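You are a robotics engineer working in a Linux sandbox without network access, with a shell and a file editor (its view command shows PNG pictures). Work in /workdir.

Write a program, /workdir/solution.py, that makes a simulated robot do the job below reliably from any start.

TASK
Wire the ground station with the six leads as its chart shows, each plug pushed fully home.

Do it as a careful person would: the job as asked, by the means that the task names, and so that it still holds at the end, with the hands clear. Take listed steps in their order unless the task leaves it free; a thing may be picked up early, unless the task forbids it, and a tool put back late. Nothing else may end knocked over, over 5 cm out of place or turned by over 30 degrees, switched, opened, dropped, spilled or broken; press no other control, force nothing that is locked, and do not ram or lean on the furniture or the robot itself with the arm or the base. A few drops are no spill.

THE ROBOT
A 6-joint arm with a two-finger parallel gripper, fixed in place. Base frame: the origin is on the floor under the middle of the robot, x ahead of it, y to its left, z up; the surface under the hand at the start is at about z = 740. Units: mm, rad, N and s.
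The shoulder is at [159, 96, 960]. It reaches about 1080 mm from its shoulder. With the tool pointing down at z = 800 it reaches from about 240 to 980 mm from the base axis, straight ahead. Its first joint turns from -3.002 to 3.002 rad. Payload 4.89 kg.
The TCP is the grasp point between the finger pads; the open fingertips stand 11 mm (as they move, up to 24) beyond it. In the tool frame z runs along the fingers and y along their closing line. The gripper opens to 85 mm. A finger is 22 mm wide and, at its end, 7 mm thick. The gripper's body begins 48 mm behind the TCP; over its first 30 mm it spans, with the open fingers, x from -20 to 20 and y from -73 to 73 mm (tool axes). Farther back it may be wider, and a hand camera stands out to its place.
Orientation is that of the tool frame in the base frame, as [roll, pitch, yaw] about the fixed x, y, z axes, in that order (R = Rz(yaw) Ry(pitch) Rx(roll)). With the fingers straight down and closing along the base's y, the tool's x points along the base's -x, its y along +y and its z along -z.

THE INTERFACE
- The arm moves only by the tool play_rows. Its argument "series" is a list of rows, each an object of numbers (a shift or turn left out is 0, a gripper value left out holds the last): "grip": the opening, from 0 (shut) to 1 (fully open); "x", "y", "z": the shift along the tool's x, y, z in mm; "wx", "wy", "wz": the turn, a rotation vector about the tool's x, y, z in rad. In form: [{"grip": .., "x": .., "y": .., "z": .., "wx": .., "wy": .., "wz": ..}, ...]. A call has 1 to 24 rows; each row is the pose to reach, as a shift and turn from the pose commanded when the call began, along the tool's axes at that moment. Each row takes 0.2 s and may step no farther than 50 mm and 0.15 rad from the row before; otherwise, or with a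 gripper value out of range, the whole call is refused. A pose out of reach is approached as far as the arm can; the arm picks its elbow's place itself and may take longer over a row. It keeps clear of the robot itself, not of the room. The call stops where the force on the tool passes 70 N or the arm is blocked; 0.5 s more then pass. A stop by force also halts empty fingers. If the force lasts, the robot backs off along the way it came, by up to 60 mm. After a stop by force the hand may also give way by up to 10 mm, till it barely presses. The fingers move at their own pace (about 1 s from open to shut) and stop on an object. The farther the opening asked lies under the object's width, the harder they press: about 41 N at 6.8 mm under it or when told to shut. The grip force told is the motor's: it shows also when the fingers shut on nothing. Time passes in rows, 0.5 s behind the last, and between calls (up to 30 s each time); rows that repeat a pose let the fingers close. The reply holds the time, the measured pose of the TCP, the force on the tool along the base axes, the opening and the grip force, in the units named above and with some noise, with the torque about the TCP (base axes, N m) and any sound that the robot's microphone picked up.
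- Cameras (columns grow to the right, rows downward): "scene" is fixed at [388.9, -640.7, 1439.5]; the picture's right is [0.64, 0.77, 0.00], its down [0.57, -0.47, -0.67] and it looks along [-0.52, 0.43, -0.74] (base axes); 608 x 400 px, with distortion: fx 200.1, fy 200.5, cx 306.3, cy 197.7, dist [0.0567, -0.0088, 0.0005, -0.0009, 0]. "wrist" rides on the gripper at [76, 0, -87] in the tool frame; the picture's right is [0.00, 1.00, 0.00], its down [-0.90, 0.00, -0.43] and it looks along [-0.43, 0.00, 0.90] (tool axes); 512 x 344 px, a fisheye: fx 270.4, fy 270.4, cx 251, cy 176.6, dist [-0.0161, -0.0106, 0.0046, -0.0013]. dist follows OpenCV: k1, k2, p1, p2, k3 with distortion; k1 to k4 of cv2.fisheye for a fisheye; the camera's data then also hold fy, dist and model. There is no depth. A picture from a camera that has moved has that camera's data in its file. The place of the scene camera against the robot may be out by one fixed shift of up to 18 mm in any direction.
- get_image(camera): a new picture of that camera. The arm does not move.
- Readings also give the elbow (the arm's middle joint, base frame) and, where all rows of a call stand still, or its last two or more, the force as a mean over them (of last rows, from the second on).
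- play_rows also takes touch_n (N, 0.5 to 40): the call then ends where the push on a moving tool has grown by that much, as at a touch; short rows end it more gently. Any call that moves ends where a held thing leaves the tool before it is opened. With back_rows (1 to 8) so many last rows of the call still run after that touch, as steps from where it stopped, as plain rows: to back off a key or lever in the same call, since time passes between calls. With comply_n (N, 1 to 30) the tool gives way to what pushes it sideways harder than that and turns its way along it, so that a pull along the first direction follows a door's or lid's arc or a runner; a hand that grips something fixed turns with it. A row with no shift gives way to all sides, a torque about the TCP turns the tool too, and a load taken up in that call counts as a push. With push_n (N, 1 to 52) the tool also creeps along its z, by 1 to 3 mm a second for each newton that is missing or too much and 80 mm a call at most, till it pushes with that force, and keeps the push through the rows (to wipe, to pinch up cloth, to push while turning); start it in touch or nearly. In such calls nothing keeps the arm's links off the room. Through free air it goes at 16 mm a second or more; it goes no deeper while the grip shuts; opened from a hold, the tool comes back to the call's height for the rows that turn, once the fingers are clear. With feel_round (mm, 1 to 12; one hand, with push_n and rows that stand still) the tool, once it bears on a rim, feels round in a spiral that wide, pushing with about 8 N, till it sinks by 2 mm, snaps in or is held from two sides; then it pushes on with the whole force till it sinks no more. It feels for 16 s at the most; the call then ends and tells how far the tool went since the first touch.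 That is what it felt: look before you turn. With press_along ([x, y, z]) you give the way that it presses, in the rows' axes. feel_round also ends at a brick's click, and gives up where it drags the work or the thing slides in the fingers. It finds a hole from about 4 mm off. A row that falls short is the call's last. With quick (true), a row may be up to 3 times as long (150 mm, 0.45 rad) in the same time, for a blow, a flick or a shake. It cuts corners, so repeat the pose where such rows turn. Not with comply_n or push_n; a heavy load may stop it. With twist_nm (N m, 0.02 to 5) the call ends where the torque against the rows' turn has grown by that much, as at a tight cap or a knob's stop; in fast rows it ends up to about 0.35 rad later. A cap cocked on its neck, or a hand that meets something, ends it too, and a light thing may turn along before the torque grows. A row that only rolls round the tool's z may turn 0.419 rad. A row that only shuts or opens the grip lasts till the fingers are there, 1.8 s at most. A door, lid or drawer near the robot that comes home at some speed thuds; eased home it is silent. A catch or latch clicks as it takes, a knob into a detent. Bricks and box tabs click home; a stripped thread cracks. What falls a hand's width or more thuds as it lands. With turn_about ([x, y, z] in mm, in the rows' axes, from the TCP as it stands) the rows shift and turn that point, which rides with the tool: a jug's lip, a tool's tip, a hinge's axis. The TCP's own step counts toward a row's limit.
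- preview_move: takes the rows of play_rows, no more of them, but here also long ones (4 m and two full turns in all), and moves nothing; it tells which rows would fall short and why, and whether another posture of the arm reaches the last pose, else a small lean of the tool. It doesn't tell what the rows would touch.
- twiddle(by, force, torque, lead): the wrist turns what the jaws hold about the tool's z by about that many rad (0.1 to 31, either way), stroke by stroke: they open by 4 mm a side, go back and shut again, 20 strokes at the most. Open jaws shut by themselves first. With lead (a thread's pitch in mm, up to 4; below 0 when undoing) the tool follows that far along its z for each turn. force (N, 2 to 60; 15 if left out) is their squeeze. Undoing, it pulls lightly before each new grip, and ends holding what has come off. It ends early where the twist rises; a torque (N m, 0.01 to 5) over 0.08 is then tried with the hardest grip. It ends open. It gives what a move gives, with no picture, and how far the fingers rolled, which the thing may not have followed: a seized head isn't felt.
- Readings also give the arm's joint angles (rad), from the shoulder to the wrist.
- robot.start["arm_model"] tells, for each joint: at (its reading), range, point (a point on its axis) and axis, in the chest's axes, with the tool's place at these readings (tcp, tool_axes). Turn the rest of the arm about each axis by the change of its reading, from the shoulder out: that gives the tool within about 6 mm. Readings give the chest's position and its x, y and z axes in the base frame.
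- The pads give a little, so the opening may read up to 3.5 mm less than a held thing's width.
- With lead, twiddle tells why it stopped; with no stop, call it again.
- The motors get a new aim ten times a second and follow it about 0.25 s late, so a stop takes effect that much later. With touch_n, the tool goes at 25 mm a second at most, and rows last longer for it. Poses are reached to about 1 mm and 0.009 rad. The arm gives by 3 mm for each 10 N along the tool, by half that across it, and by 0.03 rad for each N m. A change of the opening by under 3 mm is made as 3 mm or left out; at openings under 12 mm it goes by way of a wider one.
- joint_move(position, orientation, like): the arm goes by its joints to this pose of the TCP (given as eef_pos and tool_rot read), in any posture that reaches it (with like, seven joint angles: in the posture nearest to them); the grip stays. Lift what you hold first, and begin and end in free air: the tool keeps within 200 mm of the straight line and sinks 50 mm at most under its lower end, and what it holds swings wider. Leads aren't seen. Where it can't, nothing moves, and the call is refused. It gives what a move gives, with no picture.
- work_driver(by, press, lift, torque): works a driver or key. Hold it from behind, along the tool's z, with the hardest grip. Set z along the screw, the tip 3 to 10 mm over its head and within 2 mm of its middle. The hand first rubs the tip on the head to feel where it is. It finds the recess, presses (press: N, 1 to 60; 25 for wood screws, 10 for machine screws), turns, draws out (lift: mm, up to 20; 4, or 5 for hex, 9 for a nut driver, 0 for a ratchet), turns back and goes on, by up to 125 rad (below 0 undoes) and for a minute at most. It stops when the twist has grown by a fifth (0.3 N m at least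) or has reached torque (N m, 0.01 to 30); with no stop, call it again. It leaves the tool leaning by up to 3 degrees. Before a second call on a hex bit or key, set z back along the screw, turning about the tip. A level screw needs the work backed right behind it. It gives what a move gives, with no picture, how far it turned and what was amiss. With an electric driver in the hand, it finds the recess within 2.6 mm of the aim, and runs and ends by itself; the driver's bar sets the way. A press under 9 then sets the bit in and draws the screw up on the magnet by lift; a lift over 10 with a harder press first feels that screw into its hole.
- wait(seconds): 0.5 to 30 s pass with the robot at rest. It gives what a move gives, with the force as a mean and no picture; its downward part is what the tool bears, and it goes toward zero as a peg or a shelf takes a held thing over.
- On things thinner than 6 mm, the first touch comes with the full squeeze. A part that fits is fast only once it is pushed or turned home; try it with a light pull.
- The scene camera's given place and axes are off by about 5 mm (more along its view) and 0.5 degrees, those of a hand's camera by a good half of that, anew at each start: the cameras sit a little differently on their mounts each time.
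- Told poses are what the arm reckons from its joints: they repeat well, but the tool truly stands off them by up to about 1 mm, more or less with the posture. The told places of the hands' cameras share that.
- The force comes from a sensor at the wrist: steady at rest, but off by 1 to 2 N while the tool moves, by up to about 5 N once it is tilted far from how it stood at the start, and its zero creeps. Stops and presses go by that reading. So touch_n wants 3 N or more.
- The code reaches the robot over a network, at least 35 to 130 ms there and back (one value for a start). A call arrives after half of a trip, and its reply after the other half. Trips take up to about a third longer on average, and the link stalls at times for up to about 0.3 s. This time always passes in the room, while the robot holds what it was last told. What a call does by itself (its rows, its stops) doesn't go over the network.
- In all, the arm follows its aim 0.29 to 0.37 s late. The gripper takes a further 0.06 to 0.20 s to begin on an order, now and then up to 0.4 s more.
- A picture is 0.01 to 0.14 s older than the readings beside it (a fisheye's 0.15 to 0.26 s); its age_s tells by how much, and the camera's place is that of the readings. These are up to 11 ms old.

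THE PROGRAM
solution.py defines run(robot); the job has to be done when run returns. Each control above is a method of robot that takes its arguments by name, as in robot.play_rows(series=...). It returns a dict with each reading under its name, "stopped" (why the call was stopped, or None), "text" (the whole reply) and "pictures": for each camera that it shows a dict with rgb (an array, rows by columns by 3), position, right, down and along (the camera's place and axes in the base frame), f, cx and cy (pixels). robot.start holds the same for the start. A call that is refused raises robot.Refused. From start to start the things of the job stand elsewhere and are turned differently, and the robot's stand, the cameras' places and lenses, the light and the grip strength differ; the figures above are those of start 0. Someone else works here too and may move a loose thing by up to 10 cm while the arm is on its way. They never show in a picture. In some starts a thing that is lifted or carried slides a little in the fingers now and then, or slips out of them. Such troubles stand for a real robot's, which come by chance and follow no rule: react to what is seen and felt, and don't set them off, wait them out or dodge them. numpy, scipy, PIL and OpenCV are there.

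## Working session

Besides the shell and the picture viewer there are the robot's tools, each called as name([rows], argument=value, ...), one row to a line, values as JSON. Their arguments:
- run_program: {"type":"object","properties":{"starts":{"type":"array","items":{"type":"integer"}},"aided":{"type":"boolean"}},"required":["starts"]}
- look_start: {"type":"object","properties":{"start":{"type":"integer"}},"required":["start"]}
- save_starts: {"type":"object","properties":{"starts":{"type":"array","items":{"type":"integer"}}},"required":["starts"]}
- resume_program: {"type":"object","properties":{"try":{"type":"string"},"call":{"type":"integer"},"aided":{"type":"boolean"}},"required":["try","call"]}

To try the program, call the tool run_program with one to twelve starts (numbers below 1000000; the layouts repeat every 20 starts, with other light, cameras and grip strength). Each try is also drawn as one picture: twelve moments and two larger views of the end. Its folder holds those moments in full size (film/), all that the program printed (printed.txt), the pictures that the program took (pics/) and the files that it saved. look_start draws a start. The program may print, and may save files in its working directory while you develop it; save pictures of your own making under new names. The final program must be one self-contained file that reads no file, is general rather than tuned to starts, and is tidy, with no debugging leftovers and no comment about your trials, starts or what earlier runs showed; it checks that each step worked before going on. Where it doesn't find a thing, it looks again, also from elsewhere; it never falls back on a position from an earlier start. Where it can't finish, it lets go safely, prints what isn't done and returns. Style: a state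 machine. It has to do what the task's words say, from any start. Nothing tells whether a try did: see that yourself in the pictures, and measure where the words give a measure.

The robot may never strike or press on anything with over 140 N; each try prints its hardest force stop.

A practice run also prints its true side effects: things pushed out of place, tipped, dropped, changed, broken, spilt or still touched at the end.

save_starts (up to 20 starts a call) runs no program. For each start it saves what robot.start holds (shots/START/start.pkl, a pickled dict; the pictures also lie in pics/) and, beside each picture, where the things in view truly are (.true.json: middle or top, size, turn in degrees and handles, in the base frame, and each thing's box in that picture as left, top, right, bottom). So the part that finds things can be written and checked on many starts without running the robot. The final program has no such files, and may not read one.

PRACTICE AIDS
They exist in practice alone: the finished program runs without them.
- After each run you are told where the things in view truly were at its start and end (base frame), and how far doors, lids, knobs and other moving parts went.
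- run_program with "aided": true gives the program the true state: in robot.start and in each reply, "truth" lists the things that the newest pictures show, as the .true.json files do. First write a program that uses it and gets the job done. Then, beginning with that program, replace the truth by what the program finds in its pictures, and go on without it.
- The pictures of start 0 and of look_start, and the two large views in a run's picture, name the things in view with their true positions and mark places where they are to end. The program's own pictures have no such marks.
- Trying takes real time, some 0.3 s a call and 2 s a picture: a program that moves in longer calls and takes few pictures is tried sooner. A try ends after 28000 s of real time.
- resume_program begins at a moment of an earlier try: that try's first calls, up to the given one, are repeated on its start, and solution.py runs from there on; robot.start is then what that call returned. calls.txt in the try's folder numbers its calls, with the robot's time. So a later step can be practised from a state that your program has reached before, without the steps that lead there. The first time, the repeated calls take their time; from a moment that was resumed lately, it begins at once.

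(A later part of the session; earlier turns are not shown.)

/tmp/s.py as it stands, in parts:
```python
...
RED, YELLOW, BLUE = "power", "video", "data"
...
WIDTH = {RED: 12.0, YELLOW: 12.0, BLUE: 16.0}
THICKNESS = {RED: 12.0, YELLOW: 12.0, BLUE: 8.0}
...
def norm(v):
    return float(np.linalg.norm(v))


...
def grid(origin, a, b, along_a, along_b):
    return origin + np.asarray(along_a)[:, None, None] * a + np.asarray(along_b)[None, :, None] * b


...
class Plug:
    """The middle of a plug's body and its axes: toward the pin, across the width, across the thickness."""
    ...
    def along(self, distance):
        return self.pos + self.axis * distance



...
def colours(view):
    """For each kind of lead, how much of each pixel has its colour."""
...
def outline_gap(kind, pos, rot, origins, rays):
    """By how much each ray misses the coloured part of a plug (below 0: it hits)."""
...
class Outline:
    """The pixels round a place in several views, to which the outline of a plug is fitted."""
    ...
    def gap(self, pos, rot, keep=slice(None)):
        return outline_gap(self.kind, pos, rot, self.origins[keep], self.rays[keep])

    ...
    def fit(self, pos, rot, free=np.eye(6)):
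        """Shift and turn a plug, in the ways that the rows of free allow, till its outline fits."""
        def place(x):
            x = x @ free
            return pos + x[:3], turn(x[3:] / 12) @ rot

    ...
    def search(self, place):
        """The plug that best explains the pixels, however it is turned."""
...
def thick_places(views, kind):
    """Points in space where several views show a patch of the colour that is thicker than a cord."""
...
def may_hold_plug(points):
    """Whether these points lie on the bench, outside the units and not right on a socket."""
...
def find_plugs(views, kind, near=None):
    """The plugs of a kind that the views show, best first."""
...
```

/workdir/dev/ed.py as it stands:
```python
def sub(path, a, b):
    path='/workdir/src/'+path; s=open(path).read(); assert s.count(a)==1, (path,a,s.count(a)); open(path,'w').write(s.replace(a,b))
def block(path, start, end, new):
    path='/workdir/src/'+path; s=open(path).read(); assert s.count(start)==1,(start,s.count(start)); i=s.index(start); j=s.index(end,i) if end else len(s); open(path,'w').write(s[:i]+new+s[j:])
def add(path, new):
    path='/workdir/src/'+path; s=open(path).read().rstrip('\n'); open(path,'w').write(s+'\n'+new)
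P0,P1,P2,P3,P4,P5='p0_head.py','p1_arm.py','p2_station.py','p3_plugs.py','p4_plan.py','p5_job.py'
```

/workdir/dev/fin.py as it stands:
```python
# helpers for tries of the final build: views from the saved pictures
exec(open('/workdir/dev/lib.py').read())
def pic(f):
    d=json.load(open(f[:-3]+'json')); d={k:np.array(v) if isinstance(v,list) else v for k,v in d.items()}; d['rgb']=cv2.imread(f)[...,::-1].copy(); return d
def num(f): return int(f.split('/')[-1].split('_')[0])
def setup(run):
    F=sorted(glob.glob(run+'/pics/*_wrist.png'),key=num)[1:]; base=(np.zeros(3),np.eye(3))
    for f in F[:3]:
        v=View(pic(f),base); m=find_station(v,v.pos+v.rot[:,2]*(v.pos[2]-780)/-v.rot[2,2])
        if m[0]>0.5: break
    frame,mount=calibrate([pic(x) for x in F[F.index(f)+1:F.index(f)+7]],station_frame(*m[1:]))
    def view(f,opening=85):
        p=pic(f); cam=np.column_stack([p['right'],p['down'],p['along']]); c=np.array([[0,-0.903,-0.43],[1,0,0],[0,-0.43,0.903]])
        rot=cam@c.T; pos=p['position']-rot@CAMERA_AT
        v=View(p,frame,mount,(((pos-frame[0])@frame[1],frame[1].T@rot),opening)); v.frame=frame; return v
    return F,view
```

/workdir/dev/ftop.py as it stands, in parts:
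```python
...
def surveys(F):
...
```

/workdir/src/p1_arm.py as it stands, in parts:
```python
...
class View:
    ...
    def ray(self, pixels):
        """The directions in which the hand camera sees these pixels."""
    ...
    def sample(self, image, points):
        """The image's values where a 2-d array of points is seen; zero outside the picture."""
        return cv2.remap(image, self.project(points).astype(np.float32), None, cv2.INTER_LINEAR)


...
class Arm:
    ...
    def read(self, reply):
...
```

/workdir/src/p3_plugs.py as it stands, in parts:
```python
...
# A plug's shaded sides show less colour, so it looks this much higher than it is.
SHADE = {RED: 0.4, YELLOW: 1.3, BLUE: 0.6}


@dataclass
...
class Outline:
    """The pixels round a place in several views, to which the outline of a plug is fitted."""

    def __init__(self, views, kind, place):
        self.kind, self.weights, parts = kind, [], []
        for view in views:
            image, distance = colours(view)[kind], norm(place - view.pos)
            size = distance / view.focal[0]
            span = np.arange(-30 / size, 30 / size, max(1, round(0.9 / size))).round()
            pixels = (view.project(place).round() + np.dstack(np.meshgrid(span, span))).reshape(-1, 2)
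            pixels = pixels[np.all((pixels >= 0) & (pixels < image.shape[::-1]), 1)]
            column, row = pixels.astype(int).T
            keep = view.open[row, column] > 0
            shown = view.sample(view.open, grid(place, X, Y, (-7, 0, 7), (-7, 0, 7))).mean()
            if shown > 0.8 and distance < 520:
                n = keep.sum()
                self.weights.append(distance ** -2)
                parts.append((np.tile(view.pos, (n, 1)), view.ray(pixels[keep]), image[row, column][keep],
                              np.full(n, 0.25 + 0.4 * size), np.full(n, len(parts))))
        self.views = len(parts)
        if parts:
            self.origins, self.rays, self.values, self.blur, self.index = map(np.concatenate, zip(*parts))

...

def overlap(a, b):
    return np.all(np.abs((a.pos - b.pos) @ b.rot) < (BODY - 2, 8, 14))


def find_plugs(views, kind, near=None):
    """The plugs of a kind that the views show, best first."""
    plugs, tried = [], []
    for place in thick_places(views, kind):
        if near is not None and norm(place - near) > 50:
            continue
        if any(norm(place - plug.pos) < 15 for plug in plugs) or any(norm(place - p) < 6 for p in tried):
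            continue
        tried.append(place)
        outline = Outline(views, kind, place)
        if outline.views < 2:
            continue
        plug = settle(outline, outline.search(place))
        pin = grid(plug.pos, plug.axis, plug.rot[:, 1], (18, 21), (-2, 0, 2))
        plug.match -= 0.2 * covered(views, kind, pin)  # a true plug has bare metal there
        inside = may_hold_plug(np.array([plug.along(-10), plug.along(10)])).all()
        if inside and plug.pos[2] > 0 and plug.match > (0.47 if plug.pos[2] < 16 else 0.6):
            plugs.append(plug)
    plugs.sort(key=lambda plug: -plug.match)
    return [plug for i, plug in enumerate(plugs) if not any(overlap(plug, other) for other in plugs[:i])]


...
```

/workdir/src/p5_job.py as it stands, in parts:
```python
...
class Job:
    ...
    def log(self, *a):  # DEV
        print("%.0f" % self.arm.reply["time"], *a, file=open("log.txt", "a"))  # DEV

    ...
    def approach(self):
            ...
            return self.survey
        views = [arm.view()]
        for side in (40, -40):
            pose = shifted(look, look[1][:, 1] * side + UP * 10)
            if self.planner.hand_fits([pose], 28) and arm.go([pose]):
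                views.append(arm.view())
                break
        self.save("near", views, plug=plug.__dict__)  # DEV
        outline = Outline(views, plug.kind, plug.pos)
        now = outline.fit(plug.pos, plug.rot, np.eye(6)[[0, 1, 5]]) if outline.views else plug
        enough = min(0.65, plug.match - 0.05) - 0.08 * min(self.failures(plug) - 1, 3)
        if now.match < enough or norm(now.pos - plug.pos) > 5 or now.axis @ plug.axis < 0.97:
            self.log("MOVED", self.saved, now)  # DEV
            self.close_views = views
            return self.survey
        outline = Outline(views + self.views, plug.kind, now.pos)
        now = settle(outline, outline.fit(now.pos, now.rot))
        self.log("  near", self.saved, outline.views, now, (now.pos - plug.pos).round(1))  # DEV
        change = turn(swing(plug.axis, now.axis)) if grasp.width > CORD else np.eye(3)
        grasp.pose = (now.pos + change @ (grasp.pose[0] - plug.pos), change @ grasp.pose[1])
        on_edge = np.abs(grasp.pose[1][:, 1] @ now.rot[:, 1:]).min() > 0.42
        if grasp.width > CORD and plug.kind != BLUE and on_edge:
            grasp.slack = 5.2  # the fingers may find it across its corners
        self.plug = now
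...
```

View /workdir/view/a.png

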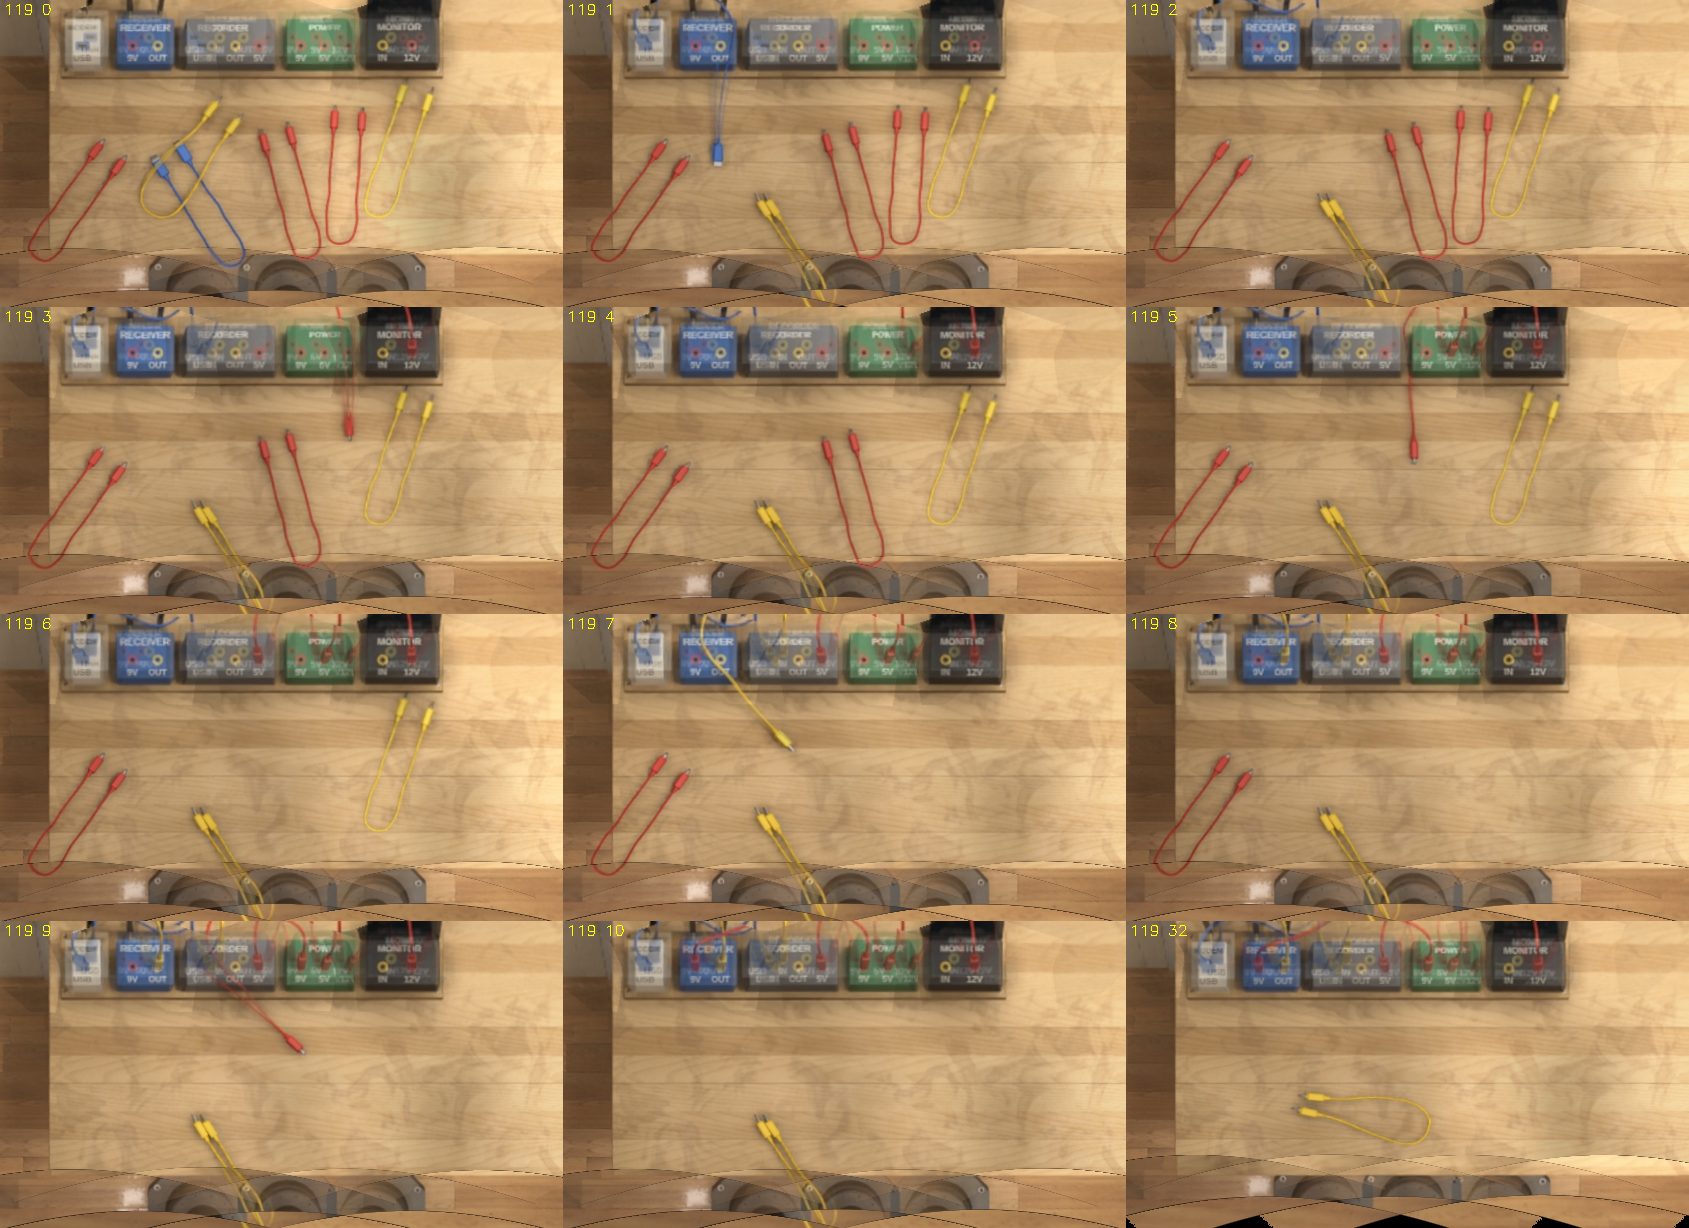

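```bash
cd /workdir; python3 - <<'E'
import glob,re
n=0
for f in sorted(glob.glob('runs/0[23]*/log.txt')):
    if not 22<=int(f[5:8])<=31: continue
    s=open(f).read(); n+=1
    o=[(m[1],m[2],m[3],m[4]) for m in re.finditer(r'-> (\w+ \w+) (\w)\((-?[\d.]+) (-?[\d.]+)',s) if float(m[3])<-205]
    if o: print(f[5:-8],'DROP' in s,o)
print(n)
E
python3 dev/ftop.py $(for s in 100 101 102 103 104 105 106 107 108 109 110 111; do echo runs/034_start$s 0; done; for s in 112 113 114 115 116 117 118; do echo runs/035_start$s 0; done)
```

```text
025_start42 False [('RECORDER OUT', 'v', '-206.0', '-479.5')]
025_start43 False [('RECORDER USB', 'd', '-224.7', '-95.4'), ('RECEIVER OUT', 'v', '-211.7', '-153.5')]
029_start58 False [('MONITOR IN', 'v', '-209.9', '-522.7')]
030_start58 True [('RECORDER IN', 'v', '-287.7', '-271.8'), ('MONITOR IN', 'v', '-209.5', '-522.9')]
030_start68 True [('POWER 5V', 'p', '-297.5', '-435.2')]
031_start90 True [('MONITOR 12V', 'p', '-229.3', '-455.6')]
51
```

View /workdir/view/a.png

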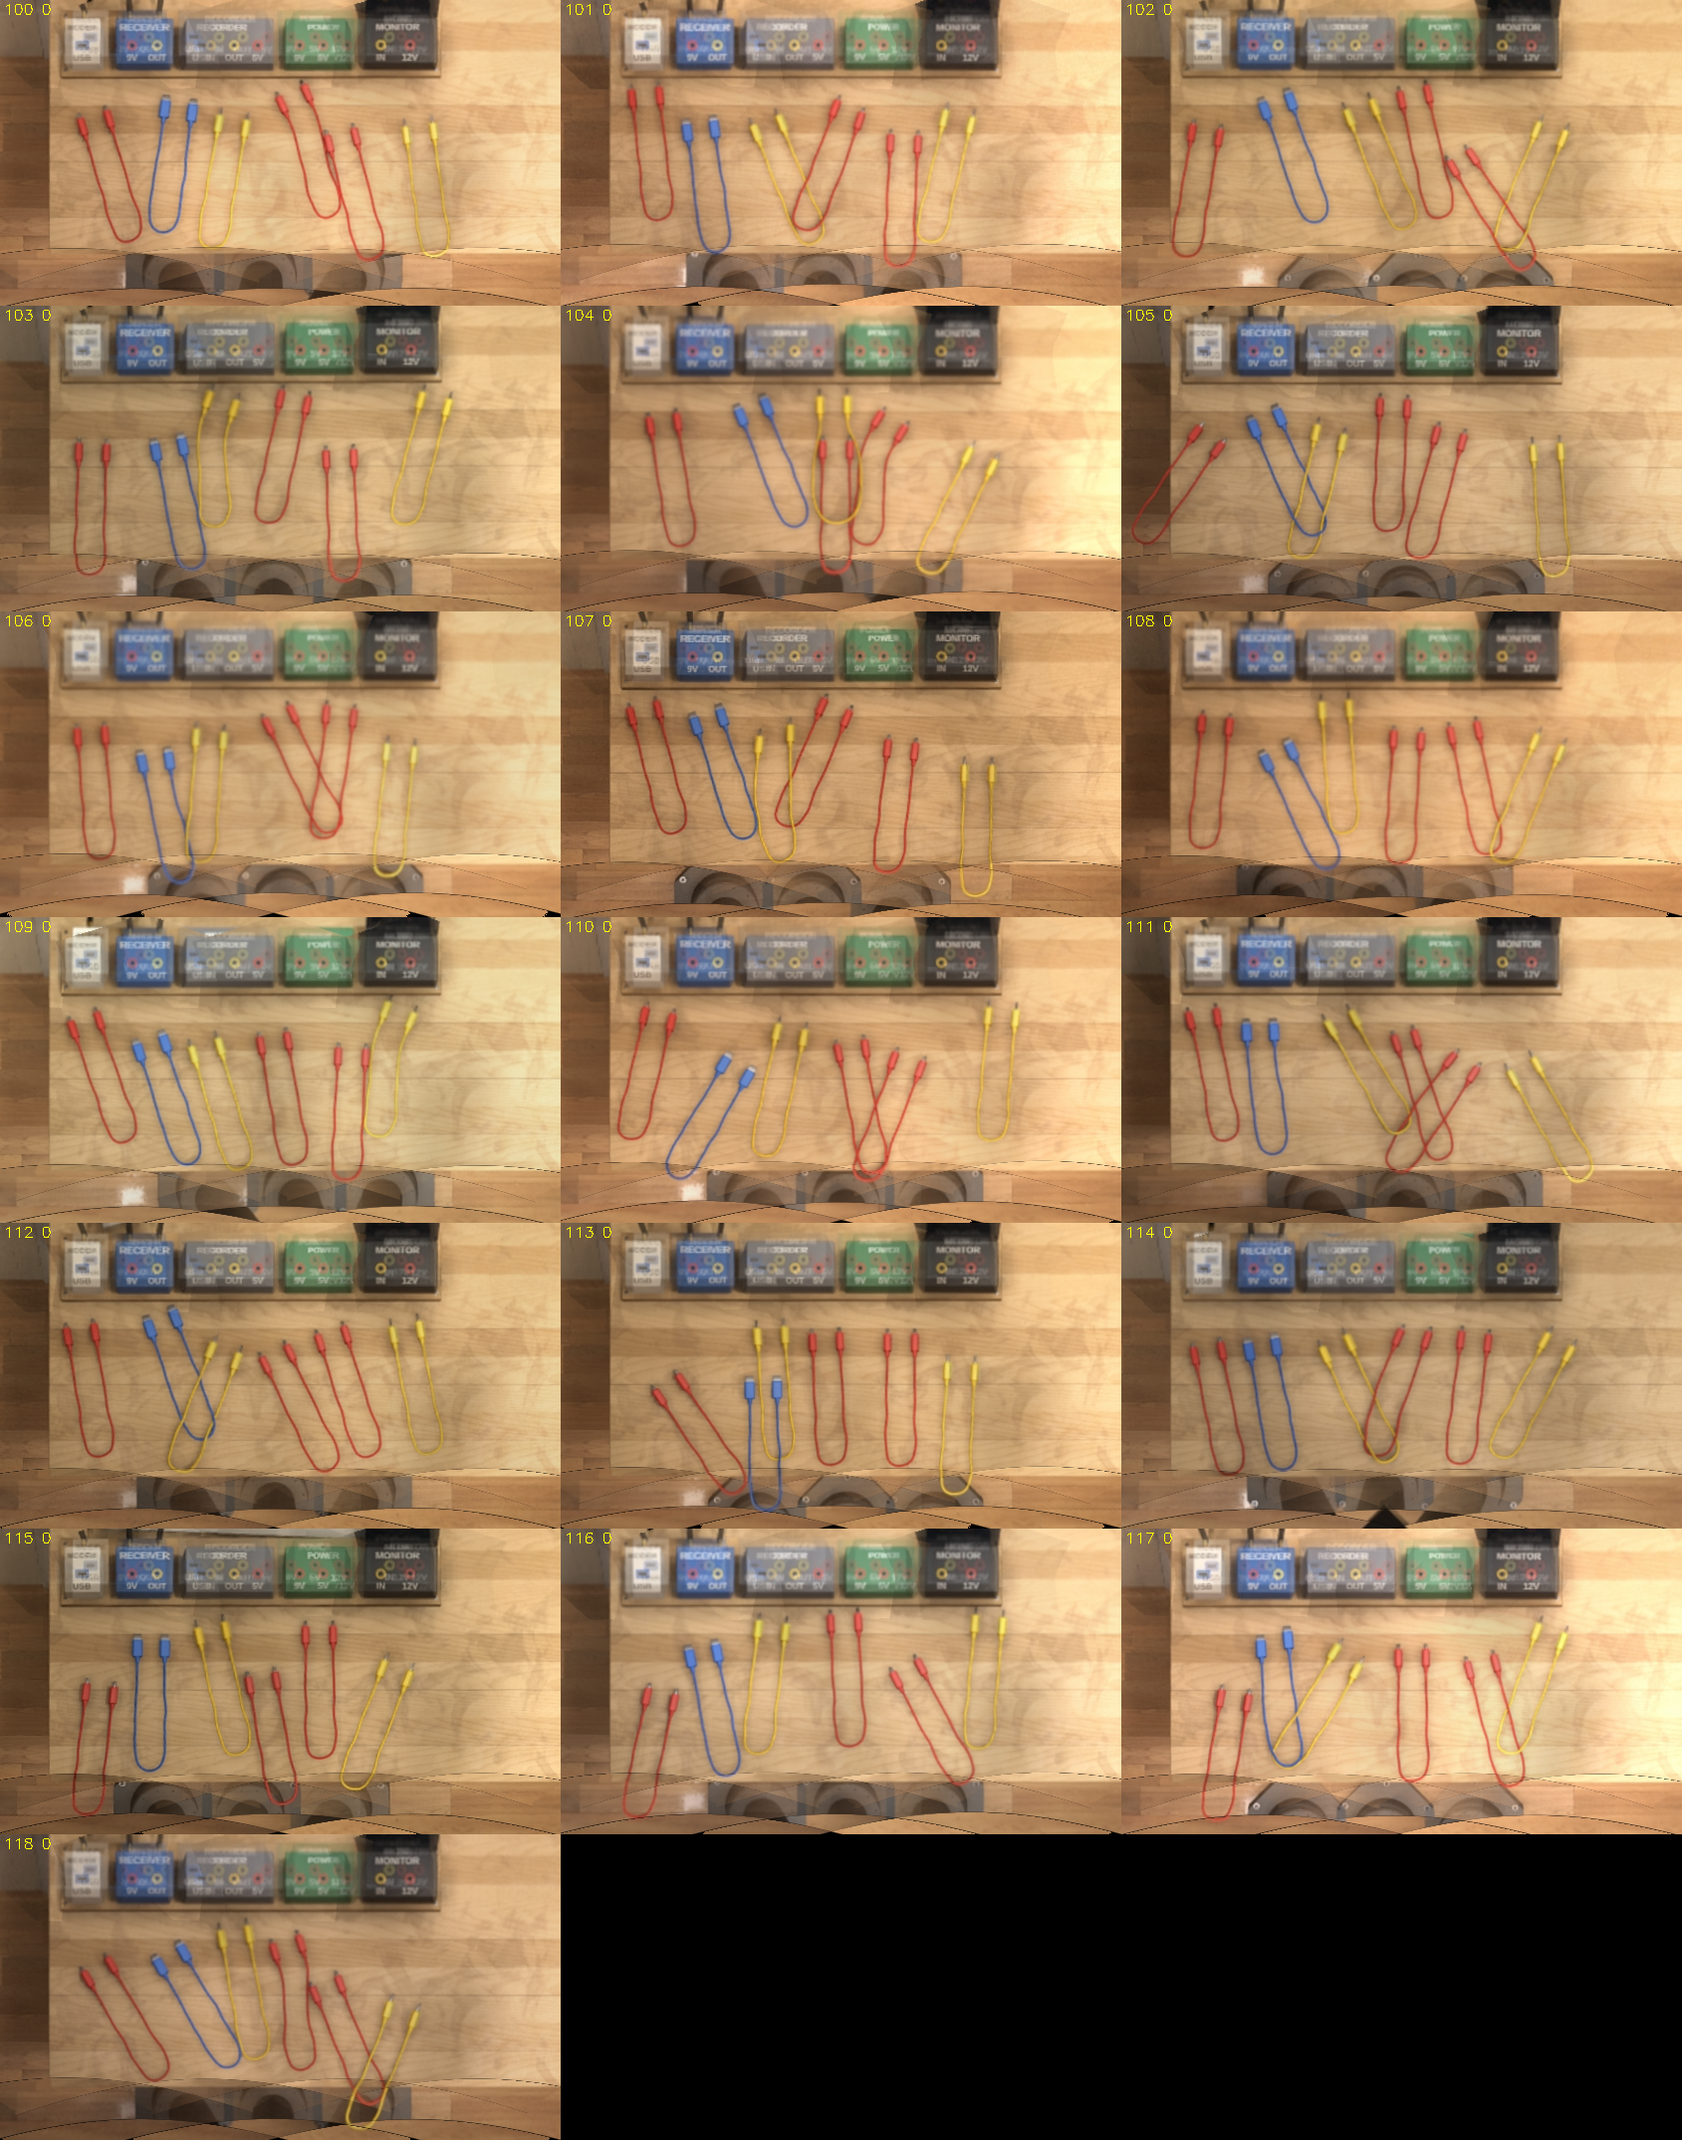

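```bash
cd /workdir; cat > /tmp/e.py <<'E'
exec(open('/workdir/dev/ed.py').read())
sub(P3,'''    """The pixels round a place in several views, to which the outline of a plug is fitted."""

    def __init__(self, views, kind, place):
''','''    """The pixels round a place in several views, less those of the plugs beside it, to fit a plug to."""

    def __init__(self, views, kind, place, beside=()):
''')
sub(P3,'''            keep = view.open[row, column] > 0
''','''            keep, rays = view.open[row, column] > 0, view.ray(pixels)
            for other in beside:
                keep &= outline_gap(other.kind, other.pos, other.rot, view.pos, rays) > 0.5
''')
sub(P3,'view.ray(pixels[keep]), image','rays[keep], image')
sub(P3,'''def overlap(a, b):''','''def find_pair(views, outline, place):
    """Two plugs that lie side by side on the table, so close that they make one patch; or none."""
    kind = outline.kind
    middle = np.r_[place[:2], THICKNESS[kind] / 2]

    def match(pair):
        return min(outline.match(a.pos, a.rot, outline.gap(b.pos, b.rot) > 0.5) for a, b in (pair, pair[::-1]))

    pairs = ([Plug(kind, middle + rot[:, 1] * side * (WIDTH[kind] + 1) / 2, rot) for side in (-1, 1)]
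             for rot in map(plug_axes, np.arange(0, math.tau, math.tau / 16)))
    a, b = max(pairs, key=match)
    for _ in range(4):
        a, b = b, Outline(views, kind, place, [b]).fit(a.pos, a.rot, FLAT)
    return [a, b] if min(a.match, b.match) > 0.62 and norm(a.pos - b.pos) > WIDTH[kind] - 1.5 else []


def overlap(a, b):''')
sub(P3,'''        inside = may_hold_plug(np.array([plug.along(-10), plug.along(10)])).all()
        if inside and plug.pos[2] > 0 and plug.match > (0.47 if plug.pos[2] < 16 else 0.6):
            plugs.append(plug)
''','''        pair = find_pair(views, outline, place) if plug.match < 0.6 and place[2] < 16 else []
        for plug in pair or [plug]:
            inside = may_hold_plug(np.array([plug.along(-10), plug.along(10)])).all()
            if inside and plug.pos[2] > 0 and plug.match > (0.47 if plug.pos[2] < 16 else 0.6):
                plugs.append(plug)
''')
sub(P3,'np.eye(6)[[0, 1, 5]]','FLAT')
sub(P5,'np.eye(6)[[0, 1, 5]]','FLAT')
sub(P3,'''SHADE = {RED: 0.4, YELLOW: 1.3, BLUE: 0.6}
''','''SHADE = {RED: 0.4, YELLOW: 1.3, BLUE: 0.6}
FLAT = np.eye(6)[[0, 1, 5]]  # the shifts and the turn that keep a plug on the table
''')
sub(P5,'''        outline = Outline(views, plug.kind, plug.pos)
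''','''        beside = [other for other in self.loose if other.kind == plug.kind and 10 < norm(other.pos - plug.pos) < 22]
        outline = Outline(views, plug.kind, plug.pos, beside)
''')
sub(P5,'Outline(views + self.views, plug.kind, now.pos)','Outline(views + self.views, plug.kind, now.pos, beside)')
E
python3 /tmp/e.py; cat > /tmp/a.py <<'E'
exec(open('/workdir/dev/ftop.py').read())
F,view=setup('runs/035_start119'); S=surveys(F)
for k in list(range(1,34,2)):
    V=[view(f) for f in S[k]]; t=time.time(); print(k,[p for p in find_plugs(V,YELLOW) if p.pos[2]<30 and p.pos[0]<-200],'%.1f'%(time.time()-t))
E
python3 /tmp/a.py; cat dev/bench.py
```

```text
1 [] 2.7
3 [] 2.9
5 [] 2.2
7 [] 3.7
9 [] 2.6
11 [] 3.6
13 [] 3.4
15 [] 3.2
17 [] 3.4
19 [] 2.7
21 [] 1.8
23 [] 1.7
25 [v(-308.2 -229.8 9.8 h27 t17 r-30 m0.49)] 2.4
27 [v(-296.0 -224.3 6.8 h34 t14 r-0 m0.60)] 2.6
29 [v(-299.5 -226.7 6.7 h-137 t-10 r-28 m0.57)] 2.6
31 [v(-298.6 -226.7 7.9 h34 t15 r-9 m0.55)] 2.9
33 [] 2.9
# bench.py [variant.py] : finder on first surveys (against the truth) and on hard cases
import os; os.environ['OMP_NUM_THREADS']='1'; os.environ['OPENBLAS_NUM_THREADS']='1'
exec(open('/workdir/dev/lib.py').read())
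cv2.setNumThreads(1)
for f in sys.argv[1:]: exec(open(f).read())
import multiprocessing as mp
def true_plugs(s,frame):
    out={}
    for c in ('scene','wrist'):
        for t in json.load(open(f'shots/{s%20}/pics/000_{c}.true.json'))['things']:
            if 'plug' in t['name']:
                p=(np.array(t['centre'])-frame[0])@frame[1]; out[tuple(t['centre'])]=(t['name'].split()[0],p)
    return list(out.values())
def first(d):
    s=int(d.split('start')[1]); V=loadv(glob.glob(d+'/v001_*')[0])[0]; T=true_plugs(s,V[0].frame); res=[]
    for k in (RED,YELLOW,BLUE):
        P=find_plugs(V,k); n={RED:6,YELLOW:4,BLUE:2}[k]; real=[p for p in P if p.pos[0]<-50 and p.pos[2]<14 and abs(heading_of(p.axis))<1][:n]
        errs=[]
        for p in real:
            ds=[(p.pos-c)@p.rot for kk,c in T if kk==k and norm(p.pos-c)<12]
            if ds: errs.append(ds[0])
        res.append((k,n-len(real),[p.match for p in real],errs,[p for p in P if not any(p is r for r in real)],sum(abs(p.axis[2])>1e-6 for p in real)))
    return d,res
HARD=[('029_start54',25,YELLOW),('029_start54',41,YELLOW),('029_start54',43,YELLOW),('029_start54',55,YELLOW),('028_start66',21,RED),('028_start66',27,RED),('029_start58',37,RED),('029_start58',67,YELLOW)]
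def hard(a):
    V,pl,_=loadv(glob.glob(f'runs/{a[0]}/v{a[1]:03d}_*')[0]); return a,[p for p in find_plugs(V,a[2]) if all(norm(p.pos-seat_of(n))>16 for n in pl)]
if __name__=='__main__':
    D=sorted(glob.glob('runs/02[89]_*'))+sorted(glob.glob('runs/025_*'))[:int(os.environ.get('N',6))]
    with mp.Pool(2) as pool:
        for a,P in pool.map(hard,HARD): print(a,P)
        R=pool.map(first,D,1) if not os.environ.get('H') else []
    for i,k in enumerate((RED,YELLOW,BLUE) if R else ()):
        M=np.array(sum((r[i][2] for _,r in R),[])); E=np.array(sum((r[i][3] for _,r in R),[])); G=sum((r[i][4] for _,r in R),[])
        print(k,'missed',[(d[-2:],r[i][1]) for d,r in R if r[i][1]],'match pct 0,5,50',np.round(np.percentile(M,[0,5,50]),2).tolist(),'err mean',E.mean(0).round(2).tolist(),'sd',E.std(0).round(2).tolist(),'notflat',sum(r[i][5] for _,r in R),'/',len(M),'ghosts',G[:6])
```

```bash
cd /workdir; cat > /tmp/a.py <<'E'
exec(open('/workdir/dev/ftop.py').read())
F,view=setup('runs/035_start119'); S=surveys(F); ims=[]
for k in (1,11,13):
    V=[view(f) for f in S[k]]
    for place in thick_places(V,YELLOW):
        if place[0]<-200:
            o=Outline(V,YELLOW,place); print(k,place,o.views,o.search(place) if o.views>1 else '',find_pair(V,o,place) if o.views>1 else '')
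    P=grid(np.array([-245,-195,6.]),X,Y,np.arange(50,-50,-.4),np.arange(50,-50,-.4))
    ims.append(np.hstack([v.sample(v.rgb,P)[...,::-1] for v in V])); ims.append(np.hstack([np.dstack([v.sample(colours(v)[YELLOW],P)*255]*3).astype(np.uint8) for v in V]))
cv2.imwrite('view/a.png',np.vstack(ims))
E
python3 /tmp/a.py
```

```text
1 [-244.1 -189.9    5. ] 6 v(-242.8 -187.4 9.8 h49 t-1 r-35 m0.40) []
1 [-243.5 -188.1    5. ] 6 v(-243.4 -186.9 8.0 h22 t-8 r-26 m0.41) []
1 [-245. -189.    5.] 6 v(-243.4 -186.9 7.2 h22 t-6 r68 m0.41) []
1 [-243.5 -186.4    5. ] 6 v(-243.2 -187.2 8.3 h21 t-9 r-27 m0.41) []
1 [-243.2 -187.1    5. ] 6 v(-243.3 -187.0 8.3 h22 t-9 r-24 m0.41) []
1 [-243.6 -190.     5. ] 6 v(-243.3 -186.5 7.5 h23 t-7 r17 m0.41) []
1 [-306.7 -225.3   17. ] 5 v(-304.0 -227.5 10.0 h-134 t-7 r20 m0.37) []
1 [-327.2 -236.5   17. ] 4 v(-319.5 -236.5 15.8 h26 t13 r20 m0.45) []
1 [-282.8 -221.6   14. ] 6 v(-287.8 -217.0 9.1 h26 t15 r45 m0.30) []
1 [-324.4 -240.    20. ] 4 v(-318.9 -236.7 14.1 h25 t17 r60 m0.45) []
11 [-243.5 -186.8    5. ] 6 v(-243.3 -186.8 7.8 h22 t-7 r-27 m0.42) []
11 [-244.1 -187.5    5. ] 6 v(-243.4 -186.2 8.4 h23 t-8 r-26 m0.45) []
11 [-244.6 -189.3    5. ] 6 v(-243.4 -186.7 7.9 h22 t-6 r50 m0.43) []
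11 [-244.  -188.6    5. ] 6 v(-243.3 -186.8 7.9 h22 t-7 r-23 m0.42) []
11 [-244.2 -190.1    5. ] 6 v(-243.4 -186.3 7.9 h23 t-7 r-24 m0.44) []
11 [-243.2 -189.8    5. ] 6 v(-243.3 -185.7 8.5 h24 t-8 r-81 m0.45) []
11 [-311.2 -229.9   17. ] 6 v(-306.3 -229.1 10.3 h-134 t-5 r21 m0.37) []
11 [-306.1 -225.9   14. ] 6 v(-303.0 -226.6 9.7 h-134 t-6 r22 m0.37) []
11 [-328.3 -238.3   17. ] 5 v(-328.2 -239.5 16.4 h-147 t-2 r-27 m0.44) []
11 [-284.8 -222.    14. ] 6 v(-288.3 -217.4 9.7 h25 t13 r-45 m0.32) []
11 [-322.6 -238.8   20. ] 5 v(-308.8 -230.4 11.9 h26 t18 r61 m0.41) []
13 [-241.5 -186.1    5. ] 6 v(-243.2 -186.7 8.1 h22 t-7 r-29 m0.42) []
13 [-243.2 -188.     5. ] 6 v(-243.4 -186.9 7.3 h22 t-5 r48 m0.42) []
13 [-244.1 -189.7    5. ] 6 v(-242.6 -186.3 9.7 h50 t-1 r-43 m0.42) []
13 [-242.9 -188.6    5. ] 6 v(-242.6 -186.3 9.7 h50 t-1 r48 m0.42) []
13 [-243.2 -189.4    5. ] 6 v(-243.3 -186.8 6.8 h22 t-4 r63 m0.42) []
13 [-244.1 -190.4    5. ] 6 v(-242.9 -187.0 10.1 h49 t-1 r52 m0.40) []
13 [-304.6 -224.2   14. ] 7 v(-301.2 -225.6 11.1 h27 t15 r-33 m0.38) []
13 [-334.2 -243.6   20. ] 5 v(-332.7 -241.7 16.5 h29 t17 r26 m0.43) []
13 [-325.5 -237.1   17. ] 6 v(-325.5 -239.2 16.7 h-143 t-5 r-23 m0.41) []
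13 [-310.3 -230.6   17. ] 7 v(-304.4 -227.6 11.6 h27 t16 r-31 m0.37) []
13 [-274.3 -216.6   14. ] 6 v(-279.0 -211.2 4.0 h161 t79 r35 m0.20) []
13 [-334.3 -245.1   20. ] 5 v(-333.9 -242.0 16.2 h-150 t-1 r-25 m0.43) []
```

View /workdir/view/a.png

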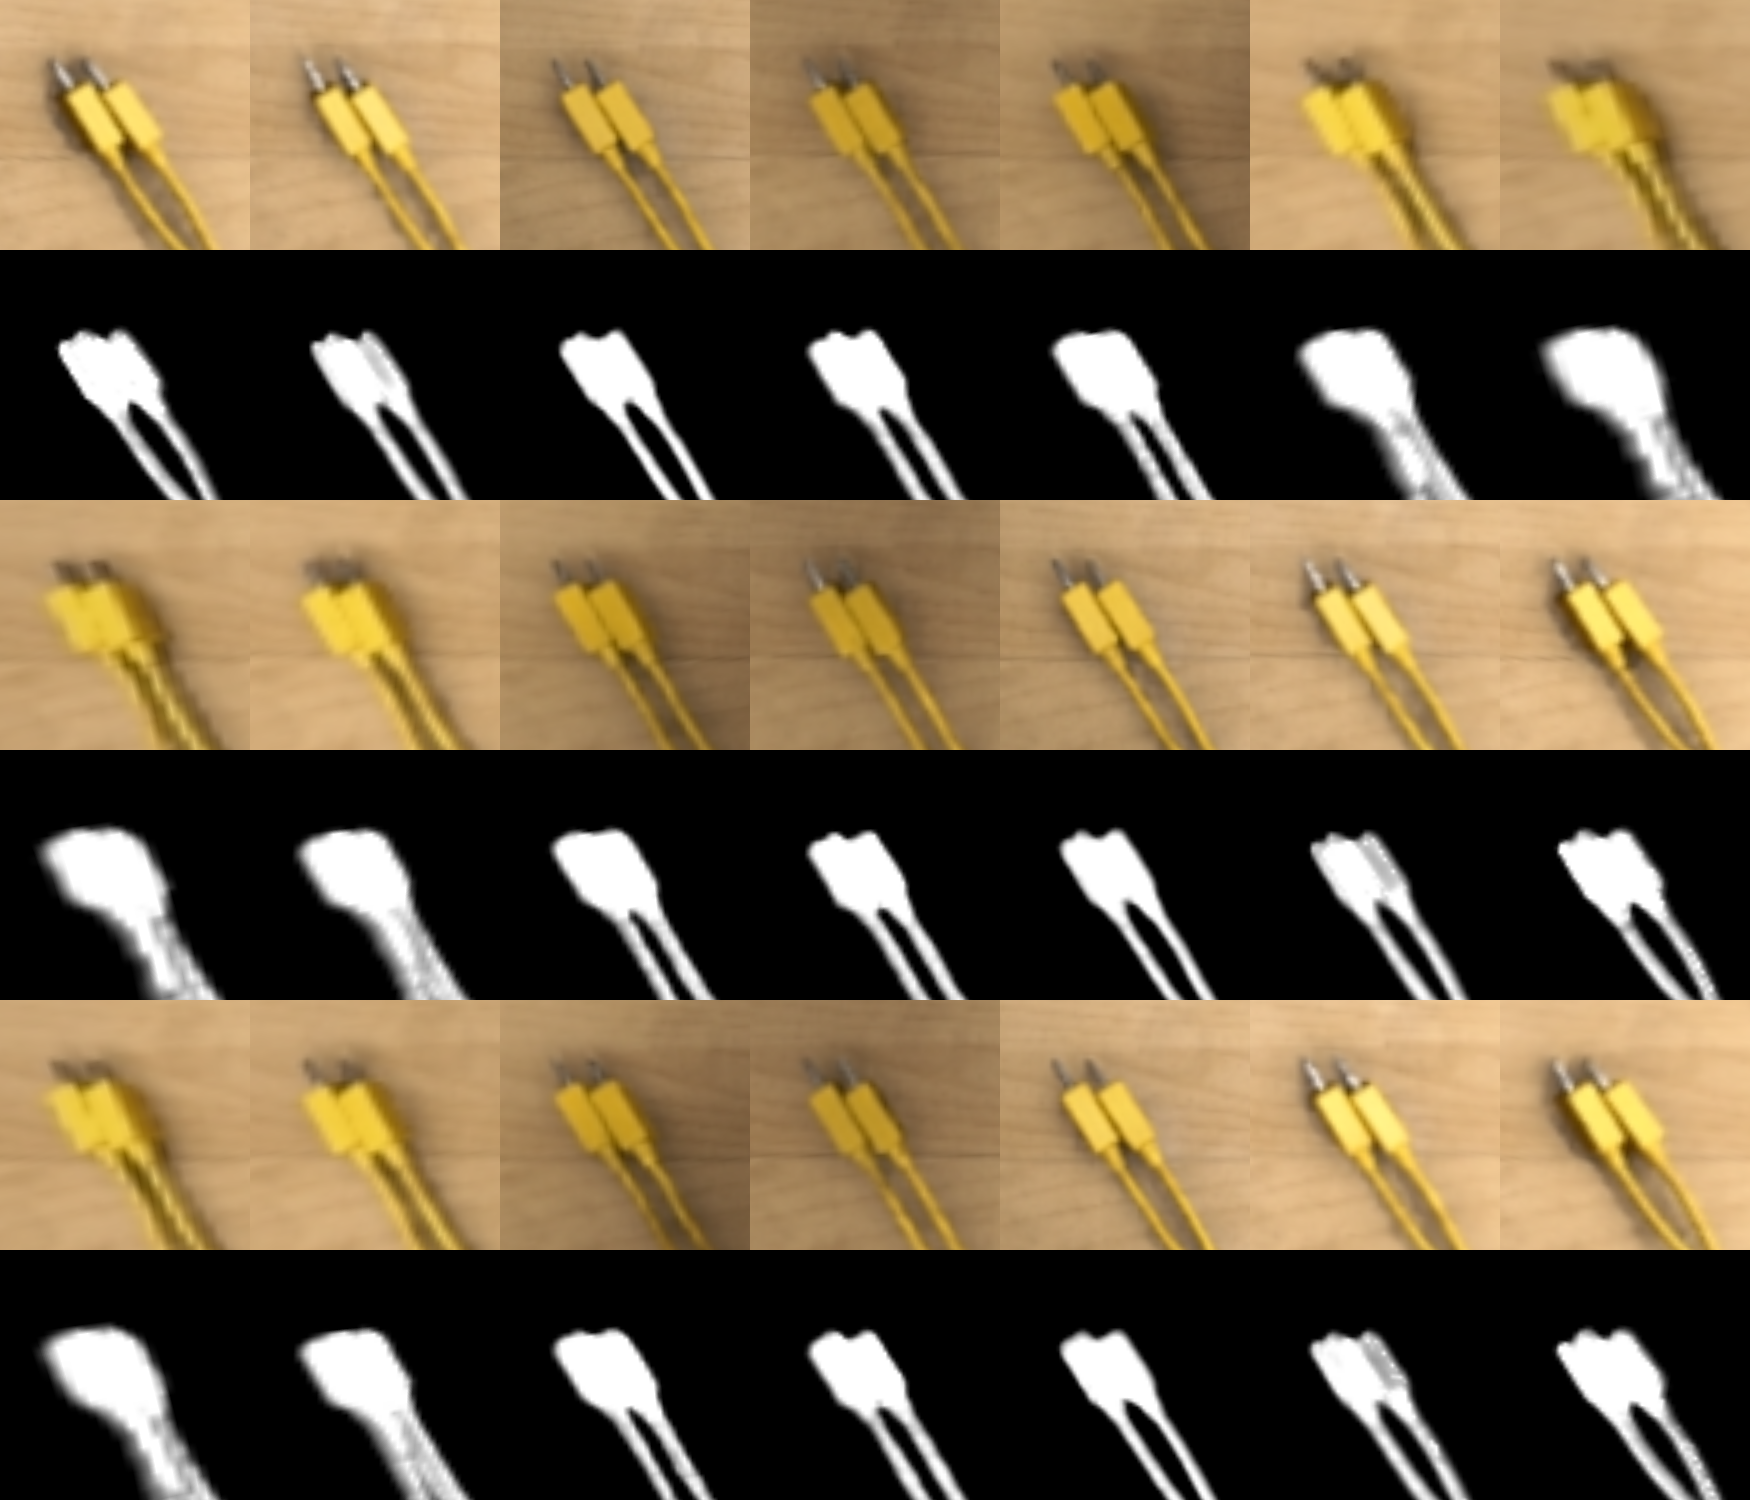

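```bash
cd /workdir && md5sum solution.py old/final_1.py && wc -l solution.py src/* && diff -r old/src_f1 src
```

```text
d2bc6f38000170ccebca5a1c646004fe  solution.py
d2bc6f38000170ccebca5a1c646004fe  old/final_1.py
  1562 solution.py
   155 src/p0_head.py
   236 src/p1_arm.py
    89 src/p2_station.py
   342 src/p3_plugs.py
   321 src/p4_plan.py
   497 src/p5_job.py
  3202 total
diff -r old/src_f1/p3_plugs.py src/p3_plugs.py
4a5
> FLAT = np.eye(6)[[0, 1, 5]]  # the shifts and the turn that keep a plug on the table
119c120
<     """The pixels round a place in several views, to which the outline of a plug is fitted."""
---
>     """The pixels round a place in several views, less those of the plugs beside it, to fit a plug to."""
121c122
<     def __init__(self, views, kind, place):
---
>     def __init__(self, views, kind, place, beside=()):
130c131,133
<             keep = view.open[row, column] > 0
---
>             keep, rays = view.open[row, column] > 0, view.ray(pixels)
>             for other in beside:
>                 keep &= outline_gap(other.kind, other.pos, other.rot, view.pos, rays) > 0.5
135c138
<                 parts.append((np.tile(view.pos, (n, 1)), view.ray(pixels[keep]), image[row, column][keep],
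---
>                 parts.append((np.tile(view.pos, (n, 1)), rays[keep], image[row, column][keep],
224c227
<     flat = outline.fit(np.r_[plug.pos[:2], height], rot, np.eye(6)[[0, 1, 5]])
---
>     flat = outline.fit(np.r_[plug.pos[:2], height], rot, FLAT)
227a231,246
> def find_pair(views, outline, place):
>     """Two plugs that lie side by side on the table, so close that they make one patch; or none."""
>     kind = outline.kind
>     middle = np.r_[place[:2], THICKNESS[kind] / 2]
> 
>     def match(pair):
>         return min(outline.match(a.pos, a.rot, outline.gap(b.pos, b.rot) > 0.5) for a, b in (pair, pair[::-1]))
> 
>     pairs = ([Plug(kind, middle + rot[:, 1] * side * (WIDTH[kind] + 1) / 2, rot) for side in (-1, 1)]
>              for rot in map(plug_axes, np.arange(0, math.tau, math.tau / 16)))
>     a, b = max(pairs, key=match)
>     for _ in range(4):
>         a, b = b, Outline(views, kind, place, [b]).fit(a.pos, a.rot, FLAT)
>     return [a, b] if min(a.match, b.match) > 0.62 and norm(a.pos - b.pos) > WIDTH[kind] - 1.5 else []
> 
> 
247,249c266,270
<         inside = may_hold_plug(np.array([plug.along(-10), plug.along(10)])).all()
<         if inside and plug.pos[2] > 0 and plug.match > (0.47 if plug.pos[2] < 16 else 0.6):
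<             plugs.append(plug)
---
>         pair = find_pair(views, outline, place) if plug.match < 0.6 and place[2] < 16 else []
>         for plug in pair or [plug]:
>             inside = may_hold_plug(np.array([plug.along(-10), plug.along(10)])).all()
>             if inside and plug.pos[2] > 0 and plug.match > (0.47 if plug.pos[2] < 16 else 0.6):
>                 plugs.append(plug)
diff -r old/src_f1/p5_job.py src/p5_job.py
222,223c222,224
<         outline = Outline(views, plug.kind, plug.pos)
<         now = outline.fit(plug.pos, plug.rot, np.eye(6)[[0, 1, 5]]) if outline.views else plug
---
>         beside = [other for other in self.loose if other.kind == plug.kind and 10 < norm(other.pos - plug.pos) < 22]
>         outline = Outline(views, plug.kind, plug.pos, beside)
>         now = outline.fit(plug.pos, plug.rot, FLAT) if outline.views else plug
229c230
<         outline = Outline(views + self.views, plug.kind, now.pos)
---
>         outline = Outline(views + self.views, plug.kind, now.pos, beside)
```

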